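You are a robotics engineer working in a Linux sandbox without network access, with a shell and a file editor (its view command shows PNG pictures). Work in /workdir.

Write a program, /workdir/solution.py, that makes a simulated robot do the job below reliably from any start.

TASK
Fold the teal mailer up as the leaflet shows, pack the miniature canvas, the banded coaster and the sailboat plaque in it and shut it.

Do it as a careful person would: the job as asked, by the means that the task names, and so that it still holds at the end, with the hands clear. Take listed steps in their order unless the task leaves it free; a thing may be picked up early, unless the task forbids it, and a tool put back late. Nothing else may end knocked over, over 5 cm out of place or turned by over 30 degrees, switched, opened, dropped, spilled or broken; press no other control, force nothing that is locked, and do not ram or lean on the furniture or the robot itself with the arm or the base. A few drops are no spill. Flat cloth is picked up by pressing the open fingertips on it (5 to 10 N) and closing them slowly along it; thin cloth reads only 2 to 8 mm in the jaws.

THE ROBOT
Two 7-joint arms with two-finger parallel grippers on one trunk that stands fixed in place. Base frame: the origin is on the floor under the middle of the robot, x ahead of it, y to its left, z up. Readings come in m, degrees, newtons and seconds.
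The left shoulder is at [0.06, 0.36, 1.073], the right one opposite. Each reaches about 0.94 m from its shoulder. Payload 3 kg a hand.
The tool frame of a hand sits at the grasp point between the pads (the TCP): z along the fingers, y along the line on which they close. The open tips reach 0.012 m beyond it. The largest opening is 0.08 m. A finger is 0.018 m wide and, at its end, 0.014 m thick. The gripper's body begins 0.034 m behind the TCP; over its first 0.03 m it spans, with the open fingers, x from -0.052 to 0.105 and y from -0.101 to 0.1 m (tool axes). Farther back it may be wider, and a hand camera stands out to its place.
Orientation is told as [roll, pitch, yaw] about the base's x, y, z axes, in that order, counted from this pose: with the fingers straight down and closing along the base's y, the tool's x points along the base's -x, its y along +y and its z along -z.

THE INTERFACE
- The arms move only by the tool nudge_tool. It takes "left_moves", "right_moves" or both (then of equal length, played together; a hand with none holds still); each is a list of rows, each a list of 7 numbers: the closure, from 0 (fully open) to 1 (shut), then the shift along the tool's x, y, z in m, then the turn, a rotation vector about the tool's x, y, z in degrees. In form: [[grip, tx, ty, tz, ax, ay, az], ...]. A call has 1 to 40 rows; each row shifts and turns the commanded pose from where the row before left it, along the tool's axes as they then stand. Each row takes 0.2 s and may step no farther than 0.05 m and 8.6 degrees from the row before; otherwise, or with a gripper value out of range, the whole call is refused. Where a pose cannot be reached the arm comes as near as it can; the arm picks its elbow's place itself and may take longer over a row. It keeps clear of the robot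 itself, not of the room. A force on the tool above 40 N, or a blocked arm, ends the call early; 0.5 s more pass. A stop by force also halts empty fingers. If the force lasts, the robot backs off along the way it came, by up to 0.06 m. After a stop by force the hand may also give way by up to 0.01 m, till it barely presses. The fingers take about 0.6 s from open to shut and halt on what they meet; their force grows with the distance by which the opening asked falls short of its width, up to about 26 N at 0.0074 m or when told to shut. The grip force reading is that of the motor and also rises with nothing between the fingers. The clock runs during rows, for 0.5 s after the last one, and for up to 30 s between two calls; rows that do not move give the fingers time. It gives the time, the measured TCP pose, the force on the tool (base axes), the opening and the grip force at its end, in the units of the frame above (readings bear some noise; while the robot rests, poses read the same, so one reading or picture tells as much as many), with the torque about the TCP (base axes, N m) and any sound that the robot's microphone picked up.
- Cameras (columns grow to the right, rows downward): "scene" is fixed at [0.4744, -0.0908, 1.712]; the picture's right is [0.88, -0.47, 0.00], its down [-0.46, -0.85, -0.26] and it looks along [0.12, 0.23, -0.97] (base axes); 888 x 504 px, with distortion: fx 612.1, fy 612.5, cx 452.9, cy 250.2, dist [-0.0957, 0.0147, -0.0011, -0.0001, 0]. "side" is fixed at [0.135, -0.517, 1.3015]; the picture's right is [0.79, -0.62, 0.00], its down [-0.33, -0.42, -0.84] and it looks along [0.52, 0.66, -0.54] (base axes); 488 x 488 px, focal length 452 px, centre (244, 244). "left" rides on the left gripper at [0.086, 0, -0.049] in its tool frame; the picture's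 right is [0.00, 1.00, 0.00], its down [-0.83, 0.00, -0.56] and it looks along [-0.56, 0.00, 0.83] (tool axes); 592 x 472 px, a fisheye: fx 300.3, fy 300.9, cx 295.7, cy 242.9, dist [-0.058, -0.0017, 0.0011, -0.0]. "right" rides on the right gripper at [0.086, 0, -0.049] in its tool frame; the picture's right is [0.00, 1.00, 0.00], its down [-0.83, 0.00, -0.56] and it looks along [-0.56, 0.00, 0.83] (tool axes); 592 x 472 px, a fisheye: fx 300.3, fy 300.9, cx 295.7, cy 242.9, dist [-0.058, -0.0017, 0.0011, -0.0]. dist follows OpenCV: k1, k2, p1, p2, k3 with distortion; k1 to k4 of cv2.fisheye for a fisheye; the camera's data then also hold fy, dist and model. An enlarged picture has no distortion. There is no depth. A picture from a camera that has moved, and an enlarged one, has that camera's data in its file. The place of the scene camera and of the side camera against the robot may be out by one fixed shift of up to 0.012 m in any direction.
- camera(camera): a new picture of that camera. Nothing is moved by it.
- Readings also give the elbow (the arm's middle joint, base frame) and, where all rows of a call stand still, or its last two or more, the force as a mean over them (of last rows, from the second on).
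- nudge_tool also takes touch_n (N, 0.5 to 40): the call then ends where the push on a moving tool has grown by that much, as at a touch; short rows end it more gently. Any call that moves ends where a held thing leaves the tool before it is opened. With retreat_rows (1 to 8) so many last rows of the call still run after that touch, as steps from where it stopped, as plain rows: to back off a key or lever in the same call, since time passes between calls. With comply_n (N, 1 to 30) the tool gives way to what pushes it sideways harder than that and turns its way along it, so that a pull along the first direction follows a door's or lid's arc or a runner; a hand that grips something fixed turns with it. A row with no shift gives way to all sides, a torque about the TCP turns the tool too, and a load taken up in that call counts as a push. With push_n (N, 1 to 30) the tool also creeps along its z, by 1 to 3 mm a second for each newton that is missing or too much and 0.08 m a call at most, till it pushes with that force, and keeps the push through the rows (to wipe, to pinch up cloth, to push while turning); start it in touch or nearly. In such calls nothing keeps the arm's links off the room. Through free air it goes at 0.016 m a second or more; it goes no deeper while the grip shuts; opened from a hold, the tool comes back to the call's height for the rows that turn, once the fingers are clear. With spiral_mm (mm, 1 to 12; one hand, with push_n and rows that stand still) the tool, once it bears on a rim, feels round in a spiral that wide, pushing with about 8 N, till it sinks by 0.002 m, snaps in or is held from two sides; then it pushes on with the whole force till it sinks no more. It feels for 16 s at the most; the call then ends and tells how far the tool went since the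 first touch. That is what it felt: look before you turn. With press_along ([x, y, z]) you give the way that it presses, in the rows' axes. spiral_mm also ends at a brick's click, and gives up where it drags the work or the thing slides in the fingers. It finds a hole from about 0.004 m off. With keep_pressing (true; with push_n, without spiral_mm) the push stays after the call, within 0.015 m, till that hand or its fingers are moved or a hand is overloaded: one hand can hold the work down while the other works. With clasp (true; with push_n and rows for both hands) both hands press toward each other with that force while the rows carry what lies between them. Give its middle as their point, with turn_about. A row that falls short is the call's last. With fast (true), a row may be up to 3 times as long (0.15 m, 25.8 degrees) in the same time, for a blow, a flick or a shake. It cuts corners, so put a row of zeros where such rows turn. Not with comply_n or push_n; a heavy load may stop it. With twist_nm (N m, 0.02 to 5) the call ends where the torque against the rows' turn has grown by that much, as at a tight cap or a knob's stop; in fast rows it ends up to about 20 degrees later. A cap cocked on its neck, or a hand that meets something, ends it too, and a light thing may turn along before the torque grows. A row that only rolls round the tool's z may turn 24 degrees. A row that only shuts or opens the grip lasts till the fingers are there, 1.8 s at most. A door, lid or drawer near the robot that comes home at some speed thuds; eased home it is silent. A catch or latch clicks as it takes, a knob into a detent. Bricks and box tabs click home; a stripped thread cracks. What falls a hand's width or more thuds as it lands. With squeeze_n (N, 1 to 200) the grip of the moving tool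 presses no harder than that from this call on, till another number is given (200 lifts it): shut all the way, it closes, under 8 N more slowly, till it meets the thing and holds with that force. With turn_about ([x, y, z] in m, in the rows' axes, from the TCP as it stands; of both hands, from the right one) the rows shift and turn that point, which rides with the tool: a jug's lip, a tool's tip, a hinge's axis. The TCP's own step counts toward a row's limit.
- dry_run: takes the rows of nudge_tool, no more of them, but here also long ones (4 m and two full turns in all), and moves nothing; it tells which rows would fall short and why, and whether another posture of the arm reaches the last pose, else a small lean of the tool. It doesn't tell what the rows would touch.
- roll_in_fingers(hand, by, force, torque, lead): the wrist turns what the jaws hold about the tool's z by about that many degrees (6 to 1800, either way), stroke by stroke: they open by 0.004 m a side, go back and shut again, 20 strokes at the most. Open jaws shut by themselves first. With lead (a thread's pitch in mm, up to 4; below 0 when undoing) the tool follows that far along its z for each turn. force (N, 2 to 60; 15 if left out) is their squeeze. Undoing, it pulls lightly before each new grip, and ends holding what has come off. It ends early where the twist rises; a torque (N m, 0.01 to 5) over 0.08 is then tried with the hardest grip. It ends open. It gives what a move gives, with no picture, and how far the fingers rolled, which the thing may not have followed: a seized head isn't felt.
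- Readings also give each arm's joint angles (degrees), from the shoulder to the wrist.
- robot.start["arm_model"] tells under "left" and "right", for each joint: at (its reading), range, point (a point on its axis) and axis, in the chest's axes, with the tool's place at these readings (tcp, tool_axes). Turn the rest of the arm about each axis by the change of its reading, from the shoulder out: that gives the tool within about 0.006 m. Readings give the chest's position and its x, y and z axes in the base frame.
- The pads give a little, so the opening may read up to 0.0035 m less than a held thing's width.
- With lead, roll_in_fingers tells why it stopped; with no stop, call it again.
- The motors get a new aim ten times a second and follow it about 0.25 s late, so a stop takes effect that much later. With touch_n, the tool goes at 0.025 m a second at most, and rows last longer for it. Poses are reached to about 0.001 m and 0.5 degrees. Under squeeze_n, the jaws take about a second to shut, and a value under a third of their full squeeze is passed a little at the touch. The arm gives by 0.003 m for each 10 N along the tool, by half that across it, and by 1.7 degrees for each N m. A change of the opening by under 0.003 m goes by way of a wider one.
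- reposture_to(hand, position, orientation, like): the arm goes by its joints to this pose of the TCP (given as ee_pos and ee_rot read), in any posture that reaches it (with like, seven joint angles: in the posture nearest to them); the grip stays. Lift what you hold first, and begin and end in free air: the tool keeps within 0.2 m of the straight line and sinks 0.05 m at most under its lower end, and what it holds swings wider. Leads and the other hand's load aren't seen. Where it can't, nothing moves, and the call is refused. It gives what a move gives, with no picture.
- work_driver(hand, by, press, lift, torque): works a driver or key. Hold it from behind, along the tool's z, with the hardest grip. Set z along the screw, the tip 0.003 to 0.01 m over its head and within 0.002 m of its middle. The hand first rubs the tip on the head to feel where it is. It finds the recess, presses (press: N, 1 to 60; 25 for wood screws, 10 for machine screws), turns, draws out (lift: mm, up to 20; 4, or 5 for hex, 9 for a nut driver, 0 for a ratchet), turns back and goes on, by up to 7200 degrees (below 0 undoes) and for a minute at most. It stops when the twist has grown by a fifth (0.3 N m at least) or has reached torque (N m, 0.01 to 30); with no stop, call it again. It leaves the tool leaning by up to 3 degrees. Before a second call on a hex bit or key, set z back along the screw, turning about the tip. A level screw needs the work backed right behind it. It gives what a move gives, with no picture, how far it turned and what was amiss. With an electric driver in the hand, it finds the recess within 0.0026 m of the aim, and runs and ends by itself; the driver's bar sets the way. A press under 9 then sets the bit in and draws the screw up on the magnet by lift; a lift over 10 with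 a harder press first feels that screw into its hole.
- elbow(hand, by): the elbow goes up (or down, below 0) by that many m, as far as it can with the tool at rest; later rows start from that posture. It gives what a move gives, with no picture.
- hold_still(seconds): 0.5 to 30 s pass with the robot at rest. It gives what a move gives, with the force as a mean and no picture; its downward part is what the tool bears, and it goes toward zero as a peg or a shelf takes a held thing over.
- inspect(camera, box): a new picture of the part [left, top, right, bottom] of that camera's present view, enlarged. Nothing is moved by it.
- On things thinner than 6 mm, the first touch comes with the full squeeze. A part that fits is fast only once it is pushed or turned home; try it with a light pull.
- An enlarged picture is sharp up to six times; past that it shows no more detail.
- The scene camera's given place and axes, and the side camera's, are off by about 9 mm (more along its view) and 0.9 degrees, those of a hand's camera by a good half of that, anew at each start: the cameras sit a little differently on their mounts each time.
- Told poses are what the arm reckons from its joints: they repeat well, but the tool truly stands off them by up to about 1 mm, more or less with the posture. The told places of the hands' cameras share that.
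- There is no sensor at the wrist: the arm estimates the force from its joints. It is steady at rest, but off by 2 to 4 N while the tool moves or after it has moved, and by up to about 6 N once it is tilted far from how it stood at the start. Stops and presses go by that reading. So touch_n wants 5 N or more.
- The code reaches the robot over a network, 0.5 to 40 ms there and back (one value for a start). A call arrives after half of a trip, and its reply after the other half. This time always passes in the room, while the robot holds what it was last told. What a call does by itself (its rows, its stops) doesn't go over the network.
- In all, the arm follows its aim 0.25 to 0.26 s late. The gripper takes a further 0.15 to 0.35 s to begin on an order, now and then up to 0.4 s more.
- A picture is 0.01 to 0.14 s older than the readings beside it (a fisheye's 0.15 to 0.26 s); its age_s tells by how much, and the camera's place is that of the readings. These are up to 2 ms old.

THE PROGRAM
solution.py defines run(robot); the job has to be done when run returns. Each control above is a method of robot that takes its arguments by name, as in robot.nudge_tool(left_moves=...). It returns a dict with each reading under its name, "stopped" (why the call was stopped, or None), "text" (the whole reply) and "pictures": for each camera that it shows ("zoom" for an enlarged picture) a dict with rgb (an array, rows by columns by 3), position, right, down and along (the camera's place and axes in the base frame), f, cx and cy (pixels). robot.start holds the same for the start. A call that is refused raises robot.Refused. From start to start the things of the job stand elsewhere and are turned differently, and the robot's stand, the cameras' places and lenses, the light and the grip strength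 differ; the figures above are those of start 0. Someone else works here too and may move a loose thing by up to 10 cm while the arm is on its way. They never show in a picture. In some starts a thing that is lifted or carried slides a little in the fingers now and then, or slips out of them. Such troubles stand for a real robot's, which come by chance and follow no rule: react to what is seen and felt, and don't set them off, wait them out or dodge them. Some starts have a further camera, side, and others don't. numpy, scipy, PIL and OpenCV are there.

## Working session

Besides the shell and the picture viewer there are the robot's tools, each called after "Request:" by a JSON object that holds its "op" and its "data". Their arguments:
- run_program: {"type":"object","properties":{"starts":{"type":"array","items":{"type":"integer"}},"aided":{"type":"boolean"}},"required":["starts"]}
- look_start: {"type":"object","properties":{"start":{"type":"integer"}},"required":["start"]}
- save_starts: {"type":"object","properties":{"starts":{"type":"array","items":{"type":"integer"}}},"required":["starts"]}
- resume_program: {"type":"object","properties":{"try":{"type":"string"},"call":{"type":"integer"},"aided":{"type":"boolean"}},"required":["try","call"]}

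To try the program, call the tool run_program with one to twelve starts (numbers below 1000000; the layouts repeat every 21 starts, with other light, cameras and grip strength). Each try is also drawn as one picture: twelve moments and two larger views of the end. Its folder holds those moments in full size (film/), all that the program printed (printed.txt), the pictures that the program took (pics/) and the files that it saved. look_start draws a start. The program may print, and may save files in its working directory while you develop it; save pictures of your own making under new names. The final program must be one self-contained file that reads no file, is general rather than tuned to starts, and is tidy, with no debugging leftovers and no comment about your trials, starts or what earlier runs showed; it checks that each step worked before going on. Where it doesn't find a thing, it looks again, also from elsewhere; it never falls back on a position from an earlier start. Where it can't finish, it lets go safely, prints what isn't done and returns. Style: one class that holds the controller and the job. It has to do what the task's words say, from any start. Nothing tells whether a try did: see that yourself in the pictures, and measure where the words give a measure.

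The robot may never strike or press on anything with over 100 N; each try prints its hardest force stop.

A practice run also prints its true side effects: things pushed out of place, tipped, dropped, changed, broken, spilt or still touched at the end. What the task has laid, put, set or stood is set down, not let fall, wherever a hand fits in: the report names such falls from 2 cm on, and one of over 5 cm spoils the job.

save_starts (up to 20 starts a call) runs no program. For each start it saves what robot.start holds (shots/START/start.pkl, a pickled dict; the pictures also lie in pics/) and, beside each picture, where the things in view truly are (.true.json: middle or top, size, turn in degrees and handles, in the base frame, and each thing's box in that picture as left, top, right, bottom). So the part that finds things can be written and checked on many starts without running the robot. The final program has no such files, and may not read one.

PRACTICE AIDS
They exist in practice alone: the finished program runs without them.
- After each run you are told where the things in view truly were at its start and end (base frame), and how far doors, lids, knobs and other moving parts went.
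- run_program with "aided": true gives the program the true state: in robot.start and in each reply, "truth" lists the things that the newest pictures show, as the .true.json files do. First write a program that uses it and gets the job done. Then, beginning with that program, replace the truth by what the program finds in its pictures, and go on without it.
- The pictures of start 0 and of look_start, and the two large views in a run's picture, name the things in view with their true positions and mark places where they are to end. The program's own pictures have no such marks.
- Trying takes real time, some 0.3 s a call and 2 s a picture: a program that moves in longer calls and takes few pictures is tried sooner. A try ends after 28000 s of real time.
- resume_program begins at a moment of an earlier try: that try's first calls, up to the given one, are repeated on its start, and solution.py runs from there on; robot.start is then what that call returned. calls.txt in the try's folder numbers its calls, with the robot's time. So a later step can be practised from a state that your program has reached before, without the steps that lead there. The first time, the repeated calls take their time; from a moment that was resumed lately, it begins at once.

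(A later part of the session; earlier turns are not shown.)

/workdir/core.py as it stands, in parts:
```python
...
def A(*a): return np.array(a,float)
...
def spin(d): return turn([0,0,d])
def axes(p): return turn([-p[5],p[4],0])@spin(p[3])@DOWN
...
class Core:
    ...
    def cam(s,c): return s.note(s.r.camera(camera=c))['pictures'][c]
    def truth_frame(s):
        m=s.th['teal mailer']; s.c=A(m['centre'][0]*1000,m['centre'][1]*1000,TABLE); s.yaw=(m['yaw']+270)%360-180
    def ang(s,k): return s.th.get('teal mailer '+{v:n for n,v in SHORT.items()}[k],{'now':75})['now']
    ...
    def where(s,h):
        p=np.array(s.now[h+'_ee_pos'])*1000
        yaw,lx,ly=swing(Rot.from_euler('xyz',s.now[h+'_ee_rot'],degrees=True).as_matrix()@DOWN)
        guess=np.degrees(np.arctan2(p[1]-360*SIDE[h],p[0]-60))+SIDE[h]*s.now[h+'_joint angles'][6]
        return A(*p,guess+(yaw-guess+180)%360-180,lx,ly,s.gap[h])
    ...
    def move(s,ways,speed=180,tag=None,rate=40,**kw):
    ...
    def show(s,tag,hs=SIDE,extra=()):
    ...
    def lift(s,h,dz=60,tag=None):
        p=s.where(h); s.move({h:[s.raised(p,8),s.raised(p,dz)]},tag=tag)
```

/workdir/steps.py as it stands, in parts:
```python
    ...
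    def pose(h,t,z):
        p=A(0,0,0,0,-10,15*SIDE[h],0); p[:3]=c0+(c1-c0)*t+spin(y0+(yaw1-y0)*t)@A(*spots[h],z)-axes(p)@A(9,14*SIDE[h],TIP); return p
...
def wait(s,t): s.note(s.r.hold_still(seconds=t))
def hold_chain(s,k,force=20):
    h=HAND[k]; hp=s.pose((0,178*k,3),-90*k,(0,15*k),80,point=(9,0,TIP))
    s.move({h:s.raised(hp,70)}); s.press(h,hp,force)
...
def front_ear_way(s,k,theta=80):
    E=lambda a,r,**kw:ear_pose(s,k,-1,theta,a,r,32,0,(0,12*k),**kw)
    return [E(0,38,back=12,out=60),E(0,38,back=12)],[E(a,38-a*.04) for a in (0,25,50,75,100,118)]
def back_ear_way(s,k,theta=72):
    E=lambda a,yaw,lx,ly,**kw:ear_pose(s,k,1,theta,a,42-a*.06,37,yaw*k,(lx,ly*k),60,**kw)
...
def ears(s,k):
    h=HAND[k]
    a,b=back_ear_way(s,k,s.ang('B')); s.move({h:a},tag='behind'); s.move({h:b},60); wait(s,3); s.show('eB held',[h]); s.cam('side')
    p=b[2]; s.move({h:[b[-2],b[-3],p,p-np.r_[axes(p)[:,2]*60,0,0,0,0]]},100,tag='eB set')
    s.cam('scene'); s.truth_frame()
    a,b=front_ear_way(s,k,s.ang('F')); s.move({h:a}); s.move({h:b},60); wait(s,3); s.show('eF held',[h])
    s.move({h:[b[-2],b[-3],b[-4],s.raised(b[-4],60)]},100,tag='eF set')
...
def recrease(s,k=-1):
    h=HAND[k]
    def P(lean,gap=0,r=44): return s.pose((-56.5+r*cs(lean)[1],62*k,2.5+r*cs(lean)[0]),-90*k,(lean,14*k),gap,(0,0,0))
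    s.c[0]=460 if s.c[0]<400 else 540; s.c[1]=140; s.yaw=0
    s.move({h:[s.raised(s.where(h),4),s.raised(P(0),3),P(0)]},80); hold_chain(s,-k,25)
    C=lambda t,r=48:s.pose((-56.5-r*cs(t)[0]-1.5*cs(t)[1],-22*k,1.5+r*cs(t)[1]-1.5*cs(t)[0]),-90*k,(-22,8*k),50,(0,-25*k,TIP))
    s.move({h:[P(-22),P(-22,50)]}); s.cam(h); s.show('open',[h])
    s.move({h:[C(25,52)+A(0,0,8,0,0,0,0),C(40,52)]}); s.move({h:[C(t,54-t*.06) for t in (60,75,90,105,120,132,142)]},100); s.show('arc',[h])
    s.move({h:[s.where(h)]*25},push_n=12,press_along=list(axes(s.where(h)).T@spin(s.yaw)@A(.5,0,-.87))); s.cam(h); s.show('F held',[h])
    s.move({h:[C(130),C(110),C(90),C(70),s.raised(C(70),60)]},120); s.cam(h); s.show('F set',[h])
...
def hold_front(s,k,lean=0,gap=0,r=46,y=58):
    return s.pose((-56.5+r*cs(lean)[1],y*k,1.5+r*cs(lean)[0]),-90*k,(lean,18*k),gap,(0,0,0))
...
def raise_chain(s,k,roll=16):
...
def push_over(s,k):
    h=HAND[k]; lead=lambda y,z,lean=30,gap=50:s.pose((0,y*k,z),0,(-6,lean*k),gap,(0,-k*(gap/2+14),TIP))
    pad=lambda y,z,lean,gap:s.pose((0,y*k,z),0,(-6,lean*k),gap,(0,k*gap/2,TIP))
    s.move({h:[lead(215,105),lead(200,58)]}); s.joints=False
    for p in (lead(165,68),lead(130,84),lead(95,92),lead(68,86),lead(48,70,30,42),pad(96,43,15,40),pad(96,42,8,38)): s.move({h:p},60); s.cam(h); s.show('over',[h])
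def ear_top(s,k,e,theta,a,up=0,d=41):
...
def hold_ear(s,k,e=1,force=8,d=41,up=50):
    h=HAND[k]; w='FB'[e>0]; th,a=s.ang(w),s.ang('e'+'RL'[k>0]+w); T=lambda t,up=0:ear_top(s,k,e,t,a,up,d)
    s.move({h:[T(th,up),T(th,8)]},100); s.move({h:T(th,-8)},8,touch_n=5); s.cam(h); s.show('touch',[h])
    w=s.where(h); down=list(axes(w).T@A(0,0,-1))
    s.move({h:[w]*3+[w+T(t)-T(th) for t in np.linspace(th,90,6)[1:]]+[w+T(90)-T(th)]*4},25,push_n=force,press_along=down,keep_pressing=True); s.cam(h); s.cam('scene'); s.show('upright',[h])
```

Request:
{"op": "resume_program", "data": {"try": "061_start11", "call": 142, "aided": true}}

```text
start 11: the program ran to its end; ended at 209 s after 25 calls; force stops 0; side effects: mailer left front ear is still touched; mailer right inner is still touched; mailer right roll is still touched; picture: runs/065_start11/film.png
truly, at the start (base frame, m): teal mailer middle [0.391, 0.138, 0.741], turned -91.0 degrees; miniature canvas middle [0.67, -0.128, 0.748], turned -156.0 degrees; teal mailer inside top [0.395, 0.138, 0.743], turned -91.0 degrees; banded coaster middle [0.64, -0.042, 0.748], turned 84.0 degrees; sailboat plaque middle [0.455, -0.146, 0.749], turned 91.0 degrees; teal mailer left back ear middle [0.478, 0.251, 0.741], turned to 0.0 degrees (shut 90.0, open 0.0); teal mailer left lid wing middle [0.564, 0.238, 0.741], turned to 0.0 degrees (shut 90.0, open 0.0); teal mailer left wall top middle [0.394, 0.293, 0.741], turned to 0.0 degrees (shut 90.0, open 0.0); teal mailer left outer wall middle [0.394, 0.261, 0.741], turned to -0.0 degrees (shut 90.0, open 0.0); teal mailer left inner wall middle [0.395, 0.325, 0.741], turned to 0.0 degrees (shut 90.0, open 0.0); teal mailer back wall middle [0.476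, 0.136, 0.741], turned to -0.0 degrees (shut 90.0, open 0.0); teal mailer lid middle [0.56, 0.134, 0.741], turned to -0.0 degrees (shut 90.0, open 0.0); holed disc middle [0.535, 0.459, 0.75], turned -90.0 degrees; teal mailer tuck flap middle [0.64, 0.132, 0.741], turned to -0.0 degrees (shut 90.0, open 0.0); top knob middle [0.37, 0.464, 0.76], turned -90.0 degrees; teal mailer left front ear middle [0.309, 0.255, 0.741], turned to -0.0 degrees (shut 90.0, open 0.0)
truly, at the end (base frame, m): teal mailer middle [0.467, 0.144, 0.741], turned -86.0 degrees; miniature canvas middle [0.67, -0.128, 0.748], turned -156.0 degrees; teal mailer inside top [0.471, 0.144, 0.743], turned -86.0 degrees; banded coaster middle [0.64, -0.042, 0.748], turned 84.0 degrees; sailboat plaque middle [0.451, -0.089, 0.749], turned 90.0 degrees; teal mailer right outer wall middle [0.473, 0.051, 0.771], turned to 90.3 degrees (shut 90.0, open 0.0); teal mailer right inner wall middle [0.472, 0.064, 0.775], turned to 100.8 degrees (shut 90.0, open 0.0); teal mailer right front ear middle [0.442, 0.052, 0.769], turned to 89.8 degrees (shut 90.0, open 0.0); teal mailer right wall top middle [0.473, 0.055, 0.801], turned to 65.5 degrees (shut 90.0, open 0.0); teal mailer right back ear middle [0.507, 0.057, 0.771], turned to 89.8 degrees (shut 90.0, open 0.0); teal mailer left front ear middle [0.429, 0.238, 0.769], turned to 74.3 degrees (shut 90.0, open 0.0); teal mailer left back ear middle [0.497, 0.247, 0.771], turned to 64.2 degrees (shut 90.0, open 0.0); teal mailer left outer wall middle [0.459, 0.266, 0.742], turned to 0.3 degrees (shut 90.0, open 0.0); teal mailer left wall top middle [0.457, 0.299, 0.742], turned to 0.9 degrees (shut 90.0, open 0.0); teal mailer left inner wall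 middle [0.455, 0.33, 0.743], turned to 0.5 degrees (shut 90.0, open 0.0); teal mailer left lid wing middle [0.523, 0.251, 0.855], turned to -0.0 degrees (shut 90.0, open 0.0)
truly, parts that move: teal mailer left back ear turns from 90 (shut) to 0 (open) degrees: 0 at the start, 0 to 64.2 on the way, 64.2 at the end; teal mailer left lid wing turns from 90 (shut) to 0 (open) degrees: 0 at the start, 0 to 0 on the way, -0 at the end; teal mailer left wall top turns from 90 (shut) to 0 (open) degrees: 0 at the start, 0 to 0.9 on the way, 0.9 at the end; teal mailer left outer wall turns from 90 (shut) to 0 (open) degrees: -0 at the start, -0 to 0.3 on the way, 0.3 at the end; teal mailer left inner wall turns from 90 (shut) to 0 (open) degrees: 0 at the start, 0 to 0.5 on the way, 0.5 at the end; teal mailer back wall turns from 90 (shut) to 0 (open) degrees: -0 at the start, -0 to -0 on the way, -0 at the end; teal mailer lid turns from 90 (shut) to 0 (open) degrees: -0 at the start, -0 to -0 on the way, -0 at the end; teal mailer tuck flap turns from 90 (shut) to 0 (open) degrees: -0 at the start, -0 to -0 on the way, -0 at the end
[189] start |L [ 21 110 46] F[-1 -2 7] op0.0 |R [ -1 -89 25] F[0 1 0] op12.6 | Ro=90 Rt=52 Ri=122 eLF=70 eLB=63 eRF=90 wR=-3 M[0, 0, 2] 0/0
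[193] shut |R [ 0 -90 19] F[0 2 0] op9.0 | Rt=58 M[1, -1, 2] 0/0
[194] off |L [ 21 110 73] F[-1 0 -1] op0.0 |R [ 0 -90 19] F[-1 1 0] op9.0 | eRB=90 M[2, 0, 2] 0/0
84.7 75
[197] touch |L [-22 104 54] F[-3 -1 0] op0.0 | Rt=60 Ri=120 M[1, 0, 2] 0/0
[200] upright |L [-19 103 50] F[-5 -2 11] op0.0 | eLF=76 M[1, 0, 2] 0/0
84.7 75
[203] push |R [ 0 -90 18] F[-5 -4 15] op9.0 | M[1, 0, 1] 0/0
[203] down |R [ 0 -90 18] F[-5 -4 15] op9.0 | M[1, 0, 1] 0/0
10.6 61.0 118.5
[205] push |R [ 0 -90 18] F[-7 -5 21] op9.0 | Rt=63 Ri=117 eLF=74 M[1, 0, 1] 0/0
[205] down |R [ 0 -90 18] F[-7 -5 21] op9.0 | M[1, 0, 1] 0/0
11.0 63.1 116.6
[208] push |R [ 1 -90 18] F[-8 -6 22] op9.0 | M[1, 0, 1] 0/0
[208] down |R [ 1 -90 18] F[-8 -6 22] op9.0 | M[1, 0, 1] 0/0
11.4 63.9 115.9
[209] open |R [ 0 -89 18] F[-2 1 10] op30.2 | Rt=66 Ri=101 M[0, 0, 1] 1/0
```

```bash
cd /workdir; python3 - <<'EOF'
import json,glob
seen={}
for f in glob.glob('shots/8/pics/*.true.json'):
    d=json.load(open(f)); d=d if isinstance(d,list) else d.get('things',d)
    for t in d:
        if 'mailer' in t['name'] and 'left' not in t['name']: seen[t['name']]=t
for n,t in seen.items(): print({k:v for k,v in t.items() if k not in('box',)})
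EOF
```

```text
{'name': 'teal mailer', 'centre': [0.504, 0.18, 0.741], 'size': [0.186, 0.113, 0.003], 'yaw': -89.0, 'tilt': 0, 'foot_top_z': [0.74, 0.743]}
{'name': 'teal mailer inside', 'top': [0.508, 0.181, 0.743], 'size': [0.142, 0.086], 'yaw': -89.0}
{'name': 'teal mailer back wall', 'centre': [0.589, 0.182, 0.741], 'moves': 'turns', 'axis': [0.02, -1.0, 0.0], 'pivot': [0.56, 0.181, 0.741], 'now': -0.0, 'shut_open': [90.0, 0.0]}
{'name': 'teal mailer lid', 'centre': [0.673, 0.183, 0.741], 'moves': 'turns', 'axis': [0.02, -1.0, 0.0], 'pivot': [0.618, 0.182, 0.741], 'now': -0.0, 'shut_open': [90.0, 0.0]}
{'name': 'teal mailer tuck flap', 'centre': [0.753, 0.184, 0.741], 'handles': [[0.771, 0.185, 0.741]], 'moves': 'turns', 'axis': [0.02, -1.0, 0.0], 'pivot': [0.728, 0.184, 0.741], 'now': -0.0, 'shut_open': [90.0, 0.0]}
{'name': 'teal mailer right inner wall', 'centre': [0.507, -0.006, 0.741], 'handles': [[0.507, -0.027, 0.741]], 'moves': 'turns', 'axis': [-1.0, -0.02, 0.0], 'pivot': [0.506, 0.022, 0.741], 'now': 0.0, 'shut_open': [90.0, 0.0]}
```

```bash
cd /workdir; cat > solution.py <<'EOF'
import sys; sys.path.insert(0,'/workdir')
from steps import *
@guarded
def run(s):
    s.cam('left'); s.cam('right'); s.truth_frame(); k=-1; h,o=R,L; s.joints=False; s.show('start')
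    P=lambda z,gap,x=0,l=-3:s.pose((x,90*k,z),0,(l,0),gap)
    def rep(r): s.cam(h); s.show('',[h]); print(np.round(r['right_wrist_torque'],2).tolist(),r['right_gripper_force'],s.ang('Rt'),s.ang('Ri'))
    rep(s.move({h:[P(21,20)]*3}))
    rep(s.move({h:[s.where(h)]*12},push_n=20))
    rep(s.move({h:[P(24,20),P(24,20,-15,5),P(22,20,-15,5)]}))
    rep(s.move({h:[s.where(h)]*12},push_n=12))
    rep(s.move({h:[s.where(h)*A(1,1,1,1,1,1,0)]*10},push_n=12,squeeze_n=8))
    rep(s.move({h:[s.where(h)]*12},push_n=20))
    s.r.inspect(camera=h,box=[230,200,380,400])
    rep(s.move({h:P(25,30,-15,5)})); s.r.inspect(camera=h,box=[230,200,380,400])
EOF
```

```text
(no output)
```

Request:
{"op": "resume_program", "data": {"try": "061_start11", "call": 142, "aided": true}}

```text
start 11: the program ran to its end; ended at 205 s after 18 calls; force stops 0; side effects: mailer left back ear is still touched; mailer right inner is still touched; mailer flap is still touched; mailer right roll is still touched; picture: runs/066_start11/film.png
truly, at the start (base frame, m): teal mailer middle [0.391, 0.138, 0.741], turned -91.0 degrees; miniature canvas middle [0.67, -0.128, 0.748], turned -156.0 degrees; teal mailer inside top [0.395, 0.138, 0.743], turned -91.0 degrees; banded coaster middle [0.64, -0.042, 0.748], turned 84.0 degrees; sailboat plaque middle [0.455, -0.146, 0.749], turned 91.0 degrees; teal mailer left back ear middle [0.478, 0.251, 0.741], turned to 0.0 degrees (shut 90.0, open 0.0); teal mailer left lid wing middle [0.564, 0.238, 0.741], turned to 0.0 degrees (shut 90.0, open 0.0); teal mailer left wall top middle [0.394, 0.293, 0.741], turned to 0.0 degrees (shut 90.0, open 0.0); teal mailer left outer wall middle [0.394, 0.261, 0.741], turned to -0.0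 degrees (shut 90.0, open 0.0); teal mailer left inner wall middle [0.395, 0.325, 0.741], turned to 0.0 degrees (shut 90.0, open 0.0); teal mailer back wall middle [0.476, 0.136, 0.741], turned to -0.0 degrees (shut 90.0, open 0.0); teal mailer lid middle [0.56, 0.134, 0.741], turned to -0.0 degrees (shut 90.0, open 0.0); holed disc middle [0.535, 0.459, 0.75], turned -90.0 degrees; teal mailer tuck flap middle [0.64, 0.132, 0.741], turned to -0.0 degrees (shut 90.0, open 0.0); top knob middle [0.37, 0.464, 0.76], turned -90.0 degrees; teal mailer left front ear middle [0.309, 0.255, 0.741], turned to -0.0 degrees (shut 90.0, open 0.0)
truly, at the end (base frame, m): teal mailer middle [0.464, 0.141, 0.741], turned -89.0 degrees; miniature canvas middle [0.67, -0.128, 0.748], turned -156.0 degrees; teal mailer inside top [0.468, 0.142, 0.743], turned -89.0 degrees; banded coaster middle [0.64, -0.042, 0.748], turned 84.0 degrees; sailboat plaque middle [0.451, -0.089, 0.749], turned 90.0 degrees; teal mailer right outer wall middle [0.464, 0.048, 0.771], turned to 88.8 degrees (shut 90.0, open 0.0); teal mailer right inner wall middle [0.464, 0.061, 0.774], turned to 94.0 degrees (shut 90.0, open 0.0); teal mailer right front ear middle [0.43, 0.051, 0.771], turned to 89.3 degrees (shut 90.0, open 0.0); teal mailer right wall top middle [0.464, 0.05, 0.801], turned to 71.4 degrees (shut 90.0, open 0.0); teal mailer left back ear middle [0.497, 0.244, 0.769], turned to 61.3 degrees (shut 90.0, open 0.0); teal mailer left outer wall middle [0.462, 0.264, 0.742], turned to 0.4 degrees (shut 90.0, open 0.0); teal mailer left front ear middle [0.427, 0.24, 0.771], turned to 69.9 degrees (shut 90.0, open 0.0); teal mailer left wall top middle [0.462, 0.296, 0.742], turned to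 0.9 degrees (shut 90.0, open 0.0); teal mailer left lid wing middle [0.516, 0.245, 0.855], turned to -0.0 degrees (shut 90.0, open 0.0); teal mailer left inner wall middle [0.462, 0.328, 0.743], turned to 0.5 degrees (shut 90.0, open 0.0); teal mailer front wall middle [0.404, 0.141, 0.77], turned to 84.5 degrees (shut 90.0, open 0.0)
truly, parts that move: teal mailer left back ear turns from 90 (shut) to 0 (open) degrees: 0 at the start, 0 to 63.8 on the way, 61.3 at the end; teal mailer left lid wing turns from 90 (shut) to 0 (open) degrees: 0 at the start, 0 to 0 on the way, -0 at the end; teal mailer left wall top turns from 90 (shut) to 0 (open) degrees: 0 at the start, 0 to 0.9 on the way, 0.9 at the end; teal mailer left outer wall turns from 90 (shut) to 0 (open) degrees: -0 at the start, -0 to 0.4 on the way, 0.4 at the end; teal mailer left inner wall turns from 90 (shut) to 0 (open) degrees: 0 at the start, 0 to 0.5 on the way, 0.5 at the end; teal mailer back wall turns from 90 (shut) to 0 (open) degrees: -0 at the start, -0 to -0 on the way, -0 at the end; teal mailer lid turns from 90 (shut) to 0 (open) degrees: -0 at the start, -0 to -0 on the way, -0 at the end; teal mailer tuck flap turns from 90 (shut) to 0 (open) degrees: -0 at the start, -0 to -0 on the way, -0 at the end
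[189] start |L [ 21 110 46] F[-1 -2 7] op0.0 |R [ -1 -89 25] F[0 1 0] op12.6 | Ro=90 Rt=52 Ri=122 eLF=70 eLB=63 eRF=90 wR=-3 M[0, 0, 2] 0/0
[190] |R [ 0 -89 21] F[0 3 1] op19.9 | Rt=49 Ri=120 M[1, -1, 2] 0/0
[-0.05, 0.05, 0.01] 0.3 48.9 119.8
[193] |R [ 1 -88 17] F[-8 -1 20] op19.9 | Rt=72 Ri=97 wR=-1 M[1, -1, 1] 0/0
[-0.08, 0.06, 0.0] 0.2 72.5 97.0
[194] |R [-12 -90 18] F[3 3 9] op19.9 | F=85 M[-2, -2, 1] -2/0
[-0.17, 0.0, 0.07] 0.7 72.8 98.3
[197] |R [-12 -90 18] F[ 3 1 12] op19.9 | M[-2, -2, 1] -2/0
[-0.07, -0.07, 0.01] 0.1 73.4 97.5
[201] |R [-12 -89 18] F[ 2 3 11] op15.1 | Ri=100 M[-2, -2, 1] -2/0
[0.0, -0.21, -0.13] 6.8 72.5 100.3
[204] |R [-12 -89 18] F[ 1 1 19] op14.8 | M[-2, -2, 1] -2/0
[-0.04, -0.47, -0.1] 6.1 72.4 100.5
[205] |R [-15 -91 18] F[4 3 8] op30.2 | Ri=94 eLB=61 M[-3, -3, 1] -2/0
[-0.19, 0.1, -0.07] 0.8 71.4 94.0
```

```bash
cd /workdir
cat > solution.py <<'EOF'
import sys; sys.path.insert(0,'/workdir')
from steps import *
@guarded
def run(s):
    s.cam('scene'); s.cam('left'); s.truth_frame(); s.joints=False
    s.move({R:s.pose((-60,-200,170),0,(-10,-25))})
    for t in (2,40):
        hold_ear(s,1); wait(s,min(t,20)); wait(s,max(t-20,.5)); s.lift(L,45)
        for d in (.5,4,15): wait(s,d); s.cam('scene'); s.cam(R); s.cam(L); print(t,d,s.ang('B'),s.ang('F'),s.ang('eLB'))
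        s.truth_frame()
EOF
```

```text
(no output)
```

Request:
{"op": "resume_program", "data": {"try": "054_start11", "call": 84, "aided": true}}

```text
start 11: the program ran to its end; ended at 246 s after 45 calls; force stops 0; side effects: none; picture: runs/067_start11/film.png
truly, at the start (base frame, m): teal mailer middle [0.391, 0.138, 0.741], turned -91.0 degrees; miniature canvas middle [0.67, -0.128, 0.748], turned -156.0 degrees; teal mailer inside top [0.395, 0.138, 0.743], turned -91.0 degrees; banded coaster middle [0.64, -0.042, 0.748], turned 84.0 degrees; sailboat plaque middle [0.455, -0.146, 0.749], turned 91.0 degrees; teal mailer left back ear middle [0.478, 0.251, 0.741], turned to 0.0 degrees (shut 90.0, open 0.0); teal mailer left lid wing middle [0.564, 0.238, 0.741], turned to 0.0 degrees (shut 90.0, open 0.0); teal mailer left wall top middle [0.394, 0.293, 0.741], turned to 0.0 degrees (shut 90.0, open 0.0); teal mailer left outer wall middle [0.394, 0.261, 0.741], turned to -0.0 degrees (shut 90.0, open 0.0); teal mailer left inner wall middle [0.395, 0.325, 0.741], turned to 0.0 degrees (shut 90.0, open 0.0); teal mailer back wall middle [0.476, 0.136, 0.741], turned to -0.0 degrees (shut 90.0, open 0.0); teal mailer lid middle [0.56, 0.134, 0.741], turned to -0.0 degrees (shut 90.0, open 0.0); holed disc middle [0.535, 0.459, 0.75], turned -90.0 degrees; teal mailer tuck flap middle [0.64, 0.132, 0.741], turned to -0.0 degrees (shut 90.0, open 0.0); top knob middle [0.37, 0.464, 0.76], turned -90.0 degrees; teal mailer left front ear middle [0.309, 0.255, 0.741], turned to -0.0 degrees (shut 90.0, open 0.0)
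truly, at the end (base frame, m): teal mailer middle [0.474, 0.139, 0.742], turned -91.0 degrees; miniature canvas middle [0.67, -0.128, 0.748], turned -156.0 degrees; teal mailer inside top [0.478, 0.139, 0.743], turned -91.0 degrees; banded coaster middle [0.64, -0.042, 0.748], turned 84.0 degrees; sailboat plaque middle [0.455, -0.146, 0.749], turned 91.0 degrees; teal mailer left back ear middle [0.519, 0.241, 0.773], turned to 58.3 degrees (shut 90.0, open 0.0); teal mailer left lid wing middle [0.559, 0.24, 0.852], turned to -1.4 degrees (shut 90.0, open 0.0); teal mailer left front ear middle [0.437, 0.238, 0.773], turned to 70.0 degrees (shut 90.0, open 0.0); teal mailer left outer wall middle [0.477, 0.261, 0.742], turned to 0.1 degrees (shut 90.0, open 0.0); teal mailer left wall top middle [0.478, 0.293, 0.742], turned to 0.0 degrees (shut 90.0, open 0.0); teal mailer left inner wall middle [0.479, 0.325, 0.742], turned to 0.5 degrees (shut 90.0, open 0.0); teal mailer lid middle [0.556, 0.137, 0.852], turned to 1.7 degrees (shut 90.0, open 0.0); teal mailer back wall middle [0.538, 0.137, 0.77], turned to 76.5 degrees (shut 90.0, open 0.0); teal mailer front wall middle [0.412, 0.14, 0.77], turned to 77.8 degrees (shut 90.0, open 0.0); teal mailer tuck flap middle [0.572, 0.137, 0.93], turned to 0.2 degrees (shut 90.0, open 0.0); teal mailer right front ear middle [0.433, 0.042, 0.774], turned to 70.9 degrees (shut 90.0, open 0.0)
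truly, parts that move: teal mailer left back ear turns from 90 (shut) to 0 (open) degrees: 0 at the start, 0 to 64.8 on the way, 58.3 at the end; teal mailer left lid wing turns from 90 (shut) to 0 (open) degrees: 0 at the start, -1.4 to 0 on the way, -1.4 at the end; teal mailer left wall top turns from 90 (shut) to 0 (open) degrees: 0 at the start, -0.6 to 0 on the way, 0 at the end; teal mailer left outer wall turns from 90 (shut) to 0 (open) degrees: -0 at the start, -0 to 0.2 on the way, 0.1 at the end; teal mailer left inner wall turns from 90 (shut) to 0 (open) degrees: 0 at the start, 0 to 0.6 on the way, 0.5 at the end; teal mailer back wall turns from 90 (shut) to 0 (open) degrees: -0 at the start, -0 to 92.8 on the way, 76.5 at the end; teal mailer lid turns from 90 (shut) to 0 (open) degrees: -0 at the start, -0 to 2.1 on the way, 1.7 at the end; teal mailer tuck flap turns from 90 (shut) to 0 (open) degrees: -0 at the start, -0 to 0.2 on the way, 0.2 at the end
[146] touch |L [ 39 108 61] F[-2 -1 0] op0.0 | F=78 B=72 eLF=70 eLB=61 eRF=71 lid=2 M[2, -1, 2] 0/0
[149] upright |L [ 18 109 43] F[-2 0 6] op0.0 | B=93 M[3, -4, 2] -1/0
2 0.5 76.5 77.8 61.0
2 4 76.5 77.8 61.0
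2 15 76.5 77.8 61.0
[179] touch |L [ 32 110 49] F[-2 -2 3] op0.0 | B=90 eLB=56 M[4, -2, 2] -2/0
[182] upright |L [ 23 111 43] F[1 1 8] op0.0 | B=93 M[2, -3, 2] -2/0
40 0.5 76.5 77.8 58.3
40 4 76.5 77.8 58.3
40 15 76.5 77.8 58.3
```

```bash
cd /workdir; grep -h -E "F held|F set|B held|down|arc" runs/05[0-4]*/printed.txt | cut -c1-200
```

```text
[16] down |R [-83 -46 2] F[-1 0 0] op80.1 q[ 47 32 12 131 -61 21 25] | M[0, 0, 1] 0/0
[27] F held |R [ 22 -45 42] F[-5 -1 5] op80.1 q[ 35 30 14 127 -54 17 8] | F=140 eRF=-10 M[4, -1, 1] 2/0
[28] F set |R [-42 -46 50] F[-1 0 1] op80.1 q[ 41 25 13 133 -58 17 18] | F=81 eRF=-0 M[4, -1, 1] 1/0
[17] down |R [-83 -44 2] F[0 1 0] op80.0 q[ 45 39 9 116 -47 23 3] | M[0, 0, 1] 0/0
[27] F held |R [ 24 -44 43] F[-1 0 7] op80.0 q[ 33 42 14 106 -39 24 -14] | F=136 eRF=-3 M[7, -2, 1] 4/0
[29] F set |R [-42 -47 49] F[0 0 0] op80.0 q[ 38 35 12 116 -43 20 -6] | F=79 eRF=-1 M[7, -2, 1] 4/0
[54] B held |L [191 86 5] F[ 2 2 15] op0.0 q[ 0 34 12 124 14 28 -181] |R [157 -59 110] F[-1 -2 13] op2.8 q[ -6 54 53 94 -20 58 -43] | F=-25 M[103, -1, 41] 1/136
[64] down |L [190 329 191] F[-2 0 0] op0.0 q[ -14 7 -1 130 14 47 -153] |R [-59 -59 34] F[-2 -2 18] op2.8 q[ 10 35 37 136 -59 11 6] | F=89 B=65 lid=2 M[-2, 0, 1] 0/0
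[84] F held |R [ 7 -45 38] F[-5 0 5] op49.3 q[ 31 36 14 118 -74 17 21] | F=126 B=66 M[18, 4, 1] 6/0
[86] F set |R [-50 -47 114] F[-1 -2 -2] op49.3 q[ 30 21 20 130 -65 20 18] | F=67 M[18, 4, 2] 6/0
[94] eB held |R [ 22 -52 54] F[-3 0 -2] op60.5 q[ 26 37 17 121 -17 4 24] | eRB=118 lid=2 M[-1, 0, 2] 0/0
[105] eF held |R [-34 -89 42] F[-2 -1 -1] op0.0 q[ 16 33 26 127 -14 16 44] | F=73 Lo=2 eRF=121 M[1, 0, 4] 0/2
[107] eF set |R [ -55 -127 93] F[ 0 0 -2] op0.0 q[ 6 22 35 137 -7 19 39] | Lo=-0 eRF=68 M[1, 0, 2] 0/0
[126] eB held |L [22 52 54] F[-2 0 0] op59.9 q[ 6 20 22 141 91 2 -84] | F=64 B=68 eLB=118 M[0, 0, 1] 0/0
[137] eF held |L [-37 90 43] F[-2 2 0] op0.0 q[ 10 14 13 155 49 10 -20] | F=73 Ro=2 eLF=122 M[0, 0, 6] 0/3
[138] eF set |L [-57 126 93] F[ 0 -1 -1] op0.0 q[ 6 -1 11 163 40 18 -15] | Ro=-0 eLF=68 M[0, 0, 2] 0/0
[78] arc |R [-1 23 44] F[-9 -1 8] op49.8 q[ 34 41 18 109 -67 23 17] | F=138 B=66 eLF=-3 eRF=-3 lid=2 M[-1, 2, 1] 0/0
[84] F held |R [ 3 23 39] F[-8 -1 9] op49.8 q[ 34 41 18 109 -68 23 17] | F=145 eLF=-18 eRF=-18 M[-1, 2, 1] 0/0
[86] F set |R [-50 20 111] F[-3 -1 -2] op49.3 q[ 34 28 22 119 -62 26 17] | F=83 eLF=-4 eRF=-4 M[-1, 2, 2] 0/0
[94] eB held |R [ 23 -51 54] F[-3 0 -2] op60.5 q[ 33 34 10 125 -18 0 34] | eRB=118 M[0, 0, 1] 0/0
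[105] eF held |R [-22 -90 34] F[-2 -2 -1] op0.0 q[ 17 33 26 130 -19 13 56] | F=88 Ro=-2 eRF=127 M[8, 5, 4] 3/1
[106] eF set |R [ -45 -127 91] F[-1 0 -1] op0.0 q[ 3 22 38 140 -14 16 52] | eRF=71 M[8, 5, 2] 2/0
[124] eB held |L [22 52 54] F[-3 0 0] op59.9 q[ 5 19 22 143 90 4 -86] | F=79 B=69 eLB=116 M[0, 0, 2] 0/0
[135] eF held |L [-26 90 37] F[-2 1 1] op0.0 q[ 7 15 14 154 48 10 -24] | F=87 Ro=2 eLF=125 M[2, 0, 4] -1/2
[137] eF set |L [-48 126 92] F[-2 0 0] op0.0 q[ 4 -1 12 162 40 18 -19] | F=78 Ro=-0 eLF=70 M[2, 0, 2] -1/0
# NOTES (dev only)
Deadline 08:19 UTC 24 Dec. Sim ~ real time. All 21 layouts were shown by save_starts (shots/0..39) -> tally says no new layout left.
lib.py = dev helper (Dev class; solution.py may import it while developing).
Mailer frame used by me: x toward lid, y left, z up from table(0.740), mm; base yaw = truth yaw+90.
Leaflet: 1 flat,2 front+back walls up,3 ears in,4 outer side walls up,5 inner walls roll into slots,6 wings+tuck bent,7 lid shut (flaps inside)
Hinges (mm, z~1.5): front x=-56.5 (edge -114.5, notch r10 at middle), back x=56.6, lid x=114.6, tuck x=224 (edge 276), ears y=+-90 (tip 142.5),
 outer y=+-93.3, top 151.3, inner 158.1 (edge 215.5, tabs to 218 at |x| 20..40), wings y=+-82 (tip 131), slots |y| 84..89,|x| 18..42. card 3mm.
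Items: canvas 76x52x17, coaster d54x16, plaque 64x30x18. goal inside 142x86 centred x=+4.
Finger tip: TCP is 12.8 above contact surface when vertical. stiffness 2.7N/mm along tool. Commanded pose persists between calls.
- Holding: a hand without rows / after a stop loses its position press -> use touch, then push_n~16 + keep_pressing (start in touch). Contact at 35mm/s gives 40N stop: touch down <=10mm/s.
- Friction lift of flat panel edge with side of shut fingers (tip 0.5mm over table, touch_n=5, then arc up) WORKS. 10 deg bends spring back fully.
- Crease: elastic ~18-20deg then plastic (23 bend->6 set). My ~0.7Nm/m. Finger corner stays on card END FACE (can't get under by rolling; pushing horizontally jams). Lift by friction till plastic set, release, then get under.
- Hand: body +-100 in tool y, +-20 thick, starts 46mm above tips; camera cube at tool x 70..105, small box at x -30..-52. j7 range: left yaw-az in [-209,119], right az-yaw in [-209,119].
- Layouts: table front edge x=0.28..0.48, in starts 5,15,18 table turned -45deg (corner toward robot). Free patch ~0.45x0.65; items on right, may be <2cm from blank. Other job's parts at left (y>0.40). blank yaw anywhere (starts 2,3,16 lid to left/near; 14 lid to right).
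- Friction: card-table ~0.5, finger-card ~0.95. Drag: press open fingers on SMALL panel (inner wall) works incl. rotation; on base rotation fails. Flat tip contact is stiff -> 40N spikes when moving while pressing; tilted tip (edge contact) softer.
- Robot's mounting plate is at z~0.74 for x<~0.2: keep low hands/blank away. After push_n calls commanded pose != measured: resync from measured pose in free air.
## PLAN (context 2)
Canonical: lid away from robot (frame yaw +-25), reposition by two-hand drag. Keep leaflet order.
1 front wall: holder on base, friction lift ~35, release, lift again, push to 112.
2 back wall: L pinches front wall and tips blank, R hooks under tuck side edge (lean out 50), L presses base, R to 78; L presses on side chain, R on to 108.
3 ears: holder on opposite side chain; fingertip push (back ears: forward-leaning rake). 4 side chain: holder pinches front wall (y=-+45), rolls blank, other hand hooks end edge.
5 inner wall: open hand tool y across wall, inner finger pushes over, squeeze. 6 push lid back, pack (tool y along y). 7 wings by pinch, tuck, shut.
```

```bash
cd /workdir
python3 - <<'EOF'
t=open('steps.py').read()
t=t.replace("push_n=12,press_along=list(axes(s.where(h)).T@spin(s.yaw)@A(.5,0,-.87))","push_n=28,press_along=list(axes(s.where(h)).T@spin(s.yaw)@A(.35,0,-.94))")
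t=t.replace("for a in (0,25,50,75,100,118)]\ndef back","for a in (0,25,50,75,95,108)]\ndef back")
t=t.replace("pad(96,43,15,40),pad(96,42,8,38)): s.move","pad(96,42,9,38)): s.move")
t+='''def latch(s,k):
    h=HAND[k]; pad=lambda y,z,lean,gap:s.pose((0,y*k,z),0,(-5,lean*k),gap,(0,k*gap/2,TIP)); P=lambda z,gap:s.pose((0,90*k,z),0,(-3,0),gap)
    def rep(r): s.cam(h); s.show('latch',[h]); print(r[h+'_gripper_force'],[s.ang('RL'[k>0]+x) for x in 'oti'])
    rep(s.move({h:[pad(96,34,4,32),pad(96,28,0,24),pad(96,24,0,17),P(21,12.5),P(21,12.5)]},25))
    rep(s.move({h:[P(21,0)]*6},squeeze_n=7))
    rep(s.move({h:[s.where(h)]*15},push_n=15,tag='push'))
    rep(s.move({h:[s.where(h)]*15},push_n=25,tag='push'))
    s.r.inspect(camera=h,box=[230,200,380,400])
    rep(s.move({h:P(22,30)},squeeze_n=200)); s.r.inspect(camera=h,box=[230,200,380,400])
'''
open('steps.py','w').write(t)
EOF
cat > solution.py <<'EOF'
import sys; sys.path.insert(0,'/workdir')
from steps import *
@guarded
def run(s):
    s.cam('scene'); s.cam('right'); s.truth_frame(); k=-1; h,o=R,L; s.joints=False
    recrease(s); s.truth_frame(); s.cam('scene'); ears(s,-1)
    s.lift(L,70); s.move({R:s.pose((0,-200,90),60,(0,-15),80)}); s.cam('scene'); s.truth_frame(); hold_chain(s,-1); ears(s,1); s.lift(R,70); s.cam('scene'); s.cam(L); s.truth_frame(); s.show('ears')
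    raise_chain(s,k); s.truth_frame(); push_over(s,k)
    s.move({o:[hold_front(s,-k,0,40),hold_front(s,-k,0,40,120)]}); s.cam(h); s.cam(o); s.show('free'); s.truth_frame()
    hold_ear(s,-k); s.cam(h); s.truth_frame(); latch(s,k)
EOF
cat runs/054*/solution.py 2>/dev/null | tail -8
```

```text
import sys; sys.path.insert(0,'/workdir')
from steps import *
@guarded
def run(s):
    s.cam('scene'); s.cam('right'); s.truth_frame(); recrease(s)
    s.cam('scene'); s.truth_frame(); ears(s,-1); s.cam('right')
    s.lift(L,80); s.move({R:s.pose((0,-178,90),45,(0,-15),80)}); s.cam('scene'); s.truth_frame(); hold_chain(s,-1,16); ears(s,1); s.cam('left'); s.lift(R,100); s.cam('scene'); s.show('end')
```

Request:
{"op": "resume_program", "data": {"try": "052_start11", "call": 37, "aided": true}}

```text
start 11: the program ran to its end; ended at 191 s after 97 calls; force stops 5, the hardest at 59 N; side effects: mailer left back ear is still touched; picture: runs/068_start11/film.png
truly, at the start (base frame, m): teal mailer middle [0.391, 0.138, 0.741], turned -91.0 degrees; miniature canvas middle [0.67, -0.128, 0.748], turned -156.0 degrees; teal mailer inside top [0.395, 0.138, 0.743], turned -91.0 degrees; banded coaster middle [0.64, -0.042, 0.748], turned 84.0 degrees; sailboat plaque middle [0.455, -0.146, 0.749], turned 91.0 degrees; teal mailer left back ear middle [0.478, 0.251, 0.741], turned to 0.0 degrees (shut 90.0, open 0.0); teal mailer left lid wing middle [0.564, 0.238, 0.741], turned to 0.0 degrees (shut 90.0, open 0.0); teal mailer left wall top middle [0.394, 0.293, 0.741], turned to 0.0 degrees (shut 90.0, open 0.0); teal mailer left outer wall middle [0.394, 0.261, 0.741], turned to -0.0 degrees (shut 90.0, open 0.0); teal mailer left inner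 wall middle [0.395, 0.325, 0.741], turned to 0.0 degrees (shut 90.0, open 0.0); teal mailer back wall middle [0.476, 0.136, 0.741], turned to -0.0 degrees (shut 90.0, open 0.0); teal mailer lid middle [0.56, 0.134, 0.741], turned to -0.0 degrees (shut 90.0, open 0.0); holed disc middle [0.535, 0.459, 0.75], turned -90.0 degrees; teal mailer tuck flap middle [0.64, 0.132, 0.741], turned to -0.0 degrees (shut 90.0, open 0.0); top knob middle [0.37, 0.464, 0.76], turned -90.0 degrees; teal mailer left front ear middle [0.309, 0.255, 0.741], turned to -0.0 degrees (shut 90.0, open 0.0)
truly, at the end (base frame, m): teal mailer middle [0.543, 0.146, 0.742], turned -87.0 degrees; miniature canvas middle [0.67, -0.128, 0.748], turned -156.0 degrees; banded coaster middle [0.64, -0.042, 0.748], turned 84.0 degrees; sailboat plaque middle [0.455, -0.146, 0.749], turned 91.0 degrees; teal mailer right outer wall middle [0.549, 0.024, 0.743], turned to 0.2 degrees (shut 90.0, open 0.0); teal mailer left back ear middle [0.571, 0.25, 0.768], turned to 61.7 degrees (shut 90.0, open 0.0); teal mailer right back ear middle [0.58, 0.048, 0.769], turned to 64.3 degrees (shut 90.0, open 0.0); teal mailer left outer wall middle [0.537, 0.269, 0.741], turned to 0.3 degrees (shut 90.0, open 0.0); teal mailer left wall top middle [0.535, 0.301, 0.742], turned to 1.0 degrees (shut 90.0, open 0.0); teal mailer right wall top middle [0.55, -0.008, 0.743], turned to 0.6 degrees (shut 90.0, open 0.0); teal mailer right front ear middle [0.481, 0.03, 0.77], turned to -21.5 degrees (shut 90.0, open 0.0); teal mailer left lid wing middle [0.587, 0.252, 0.855], turned to -0.0 degrees (shut 90.0, open 0.0); teal mailer left front ear middle [0.47, 0.256, 0.769], turned to -22.3 degrees (shut 90.0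, open 0.0); teal mailer left inner wall middle [0.534, 0.333, 0.743], turned to 1.0 degrees (shut 90.0, open 0.0); teal mailer right inner wall middle [0.552, -0.04, 0.743], turned to -0.5 degrees (shut 90.0, open 0.0); teal mailer front wall middle [0.485, 0.144, 0.771], turned to 87.0 degrees (shut 90.0, open 0.0)
truly, parts that move: teal mailer left back ear turns from 90 (shut) to 0 (open) degrees: 0 at the start, 0 to 117.4 on the way, 61.7 at the end; teal mailer left lid wing turns from 90 (shut) to 0 (open) degrees: 0 at the start, 0 to 0 on the way, -0 at the end; teal mailer left wall top turns from 90 (shut) to 0 (open) degrees: 0 at the start, -0.8 to 1.9 on the way, 1 at the end; teal mailer left outer wall turns from 90 (shut) to 0 (open) degrees: -0 at the start, -0.8 to 8.3 on the way, 0.3 at the end; teal mailer left inner wall turns from 90 (shut) to 0 (open) degrees: 0 at the start, 0 to 1.1 on the way, 1 at the end; teal mailer back wall turns from 90 (shut) to 0 (open) degrees: -0 at the start, -0 to 92.7 on the way, 92.7 at the end; teal mailer lid turns from 90 (shut) to 0 (open) degrees: -0 at the start, -0 to 2.1 on the way, 2.1 at the end; teal mailer tuck flap turns from 90 (shut) to 0 (open) degrees: -0 at the start, -0 to -0 on the way, -0 at the end
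e |L [-85 131 44] F[-1 -1 2] op0.0 err[ 1. 4.2 20.5 -0.3 -0.1 0.4] | F=75 eRF=-22 M[2, -4, 2] 0/0 stopped in row 9 (left hand): the force on the tool passed its limit at 44 N (the readings are from after the stop); the commanded pose is now the mea
[130] None |L [-80 131 43] F[-2 0 5] op0.0 err[-59.3 23.8 5.8 -0.1 -0.2 0.4] | eLF=-21 M[4, -7, 2] -1/0 stopped in row 3 (left hand): the force on the tool passed its limit at 59 N (the readings are from after the stop); the commanded pose is now the mea
[134] eF held |L [-81 131 43] F[-1 0 1] op0.0 | M[4, -7, 2] -1/0
[136] eF set |L [-49 127 92] F[-1 0 -1] op0.0 | M[33, -40, 2] -9/0
[137] ears |L [-106 152 92] F[-3 -1 0] op0.0 |R [ -11 -133 75] F[ 0 0 -2] op80.1 | M[0, 0, 2] 0/0
[142] pinch |L [-66 54 35] F[-1 -2 -1] op2.8 | M[1, 3, 2] 2/0
[144] rolled |L [-57 66 46] F[-1 -4 5] op2.8 | F=90 Lo=8 Lt=2 M[0, 7, 23] 0/11
[145] at |R [ 0 -180 91] F[-2 -4 0] op60.2 | Lo=6 Rt=4 Ri=4 M[0, 11, 19] 0/9
[147] pinch |R [ 0 -177 90] F[-1 -3 0] op0.0 | Lo=4 Ro=14 Rt=14 Ri=14 M[-1, 12, 14] 0/6
[156] raised |L [-57 55 35] F[-2 0 0] op2.8 |R [ 1 -94 101] F[0 0 0] op0.0 | Lo=0 Ro=5 Rt=-0 M[0, 1, 2] 0/0
[159] free |L [-57 55 35] F[-1 -1 1] op2.8 q[ 5 20 16 145 52 14 -118] |R [ -1 -185 113] F[-2 1 -2] op50.1 q[-29 38 57 131 8 15 9] | Ri=-1 M[-1, 1, 2] 0/0
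[161] over |R [ 2 -199 49] F[-2 -1 -1] op50.1 | M[1, -1, 2] 0/0
[163] over |R [ 0 -163 65] F[-1 0 -1] op50.1 | M[1, -1, 2] 0/0
[164] over |R [ 1 -129 73] F[-2 -1 -3] op50.1 | M[1, -1, 2] 0/0
[165] over |R [ 1 -101 66] F[-3 0 -2] op50.1 | M[1, -1, 2] 0/0
[166] over |R [ 0 -79 52] F[-1 0 0] op42.0 | M[1, -1, 2] 0/0
[167] over |R [ 0 -76 45] F[-1 0 0] op38.1 | M[1, -1, 2] 0/0
[169] free |L [-57 55 109] F[-1 -2 -1] op39.8 |R [ 1 -77 46] F[-1 -1 0] op38.1 | F=87 M[0, 0, 1] 0/0
[175] touch |L [ 41 107 62] F[-2 -1 0] op0.0 | M[0, 0, 1] 0/0
[178] upright |L [ 20 108 44] F[-1 0 7] op0.0 | Ro=-0 eLB=62 M[5, -3, 2] 0/0
[180] latch |R [ 0 -90 21] F[-1 2 1] op11.8 | M[0, -1, 2] 0/0
0.0 [-0.1, 0.6, -0.5]
[182] latch |R [ 0 -90 21] F[-1 1 0] op0.0 | M[0, -1, 2] 0/0
3.3 [0.0, 0.6, -0.5]
[186] push |R [ 2 -88 5] F[-3 1 13] op0.0 err[ 1.6 1.7 -16.5 -0.2 -0.6 0.3] | B=93 eRB=64 M[1, -1, 1] 0/0
[186] latch |R [ 2 -88 5] F[-3 1 13] op0.0 | M[1, -1, 1] 0/0
2.9 [-0.0, 0.6, -0.5]
[189] push |R [ 2 -88 4] F[-9 -2 25] op0.0 | M[1, -1, 1] 0/0
[189] latch |R [ 2 -88 4] F[-9 -2 25] op0.0 | M[1, -1, 1] 0/0
2.5 [-0.0, 0.6, -0.5]
[191] latch |R [ 0 -92 10] F[0 2 0] op30.0 | M[2, -2, 2] 1/0
0.0 [0.2, 0.6, -0.5]
```

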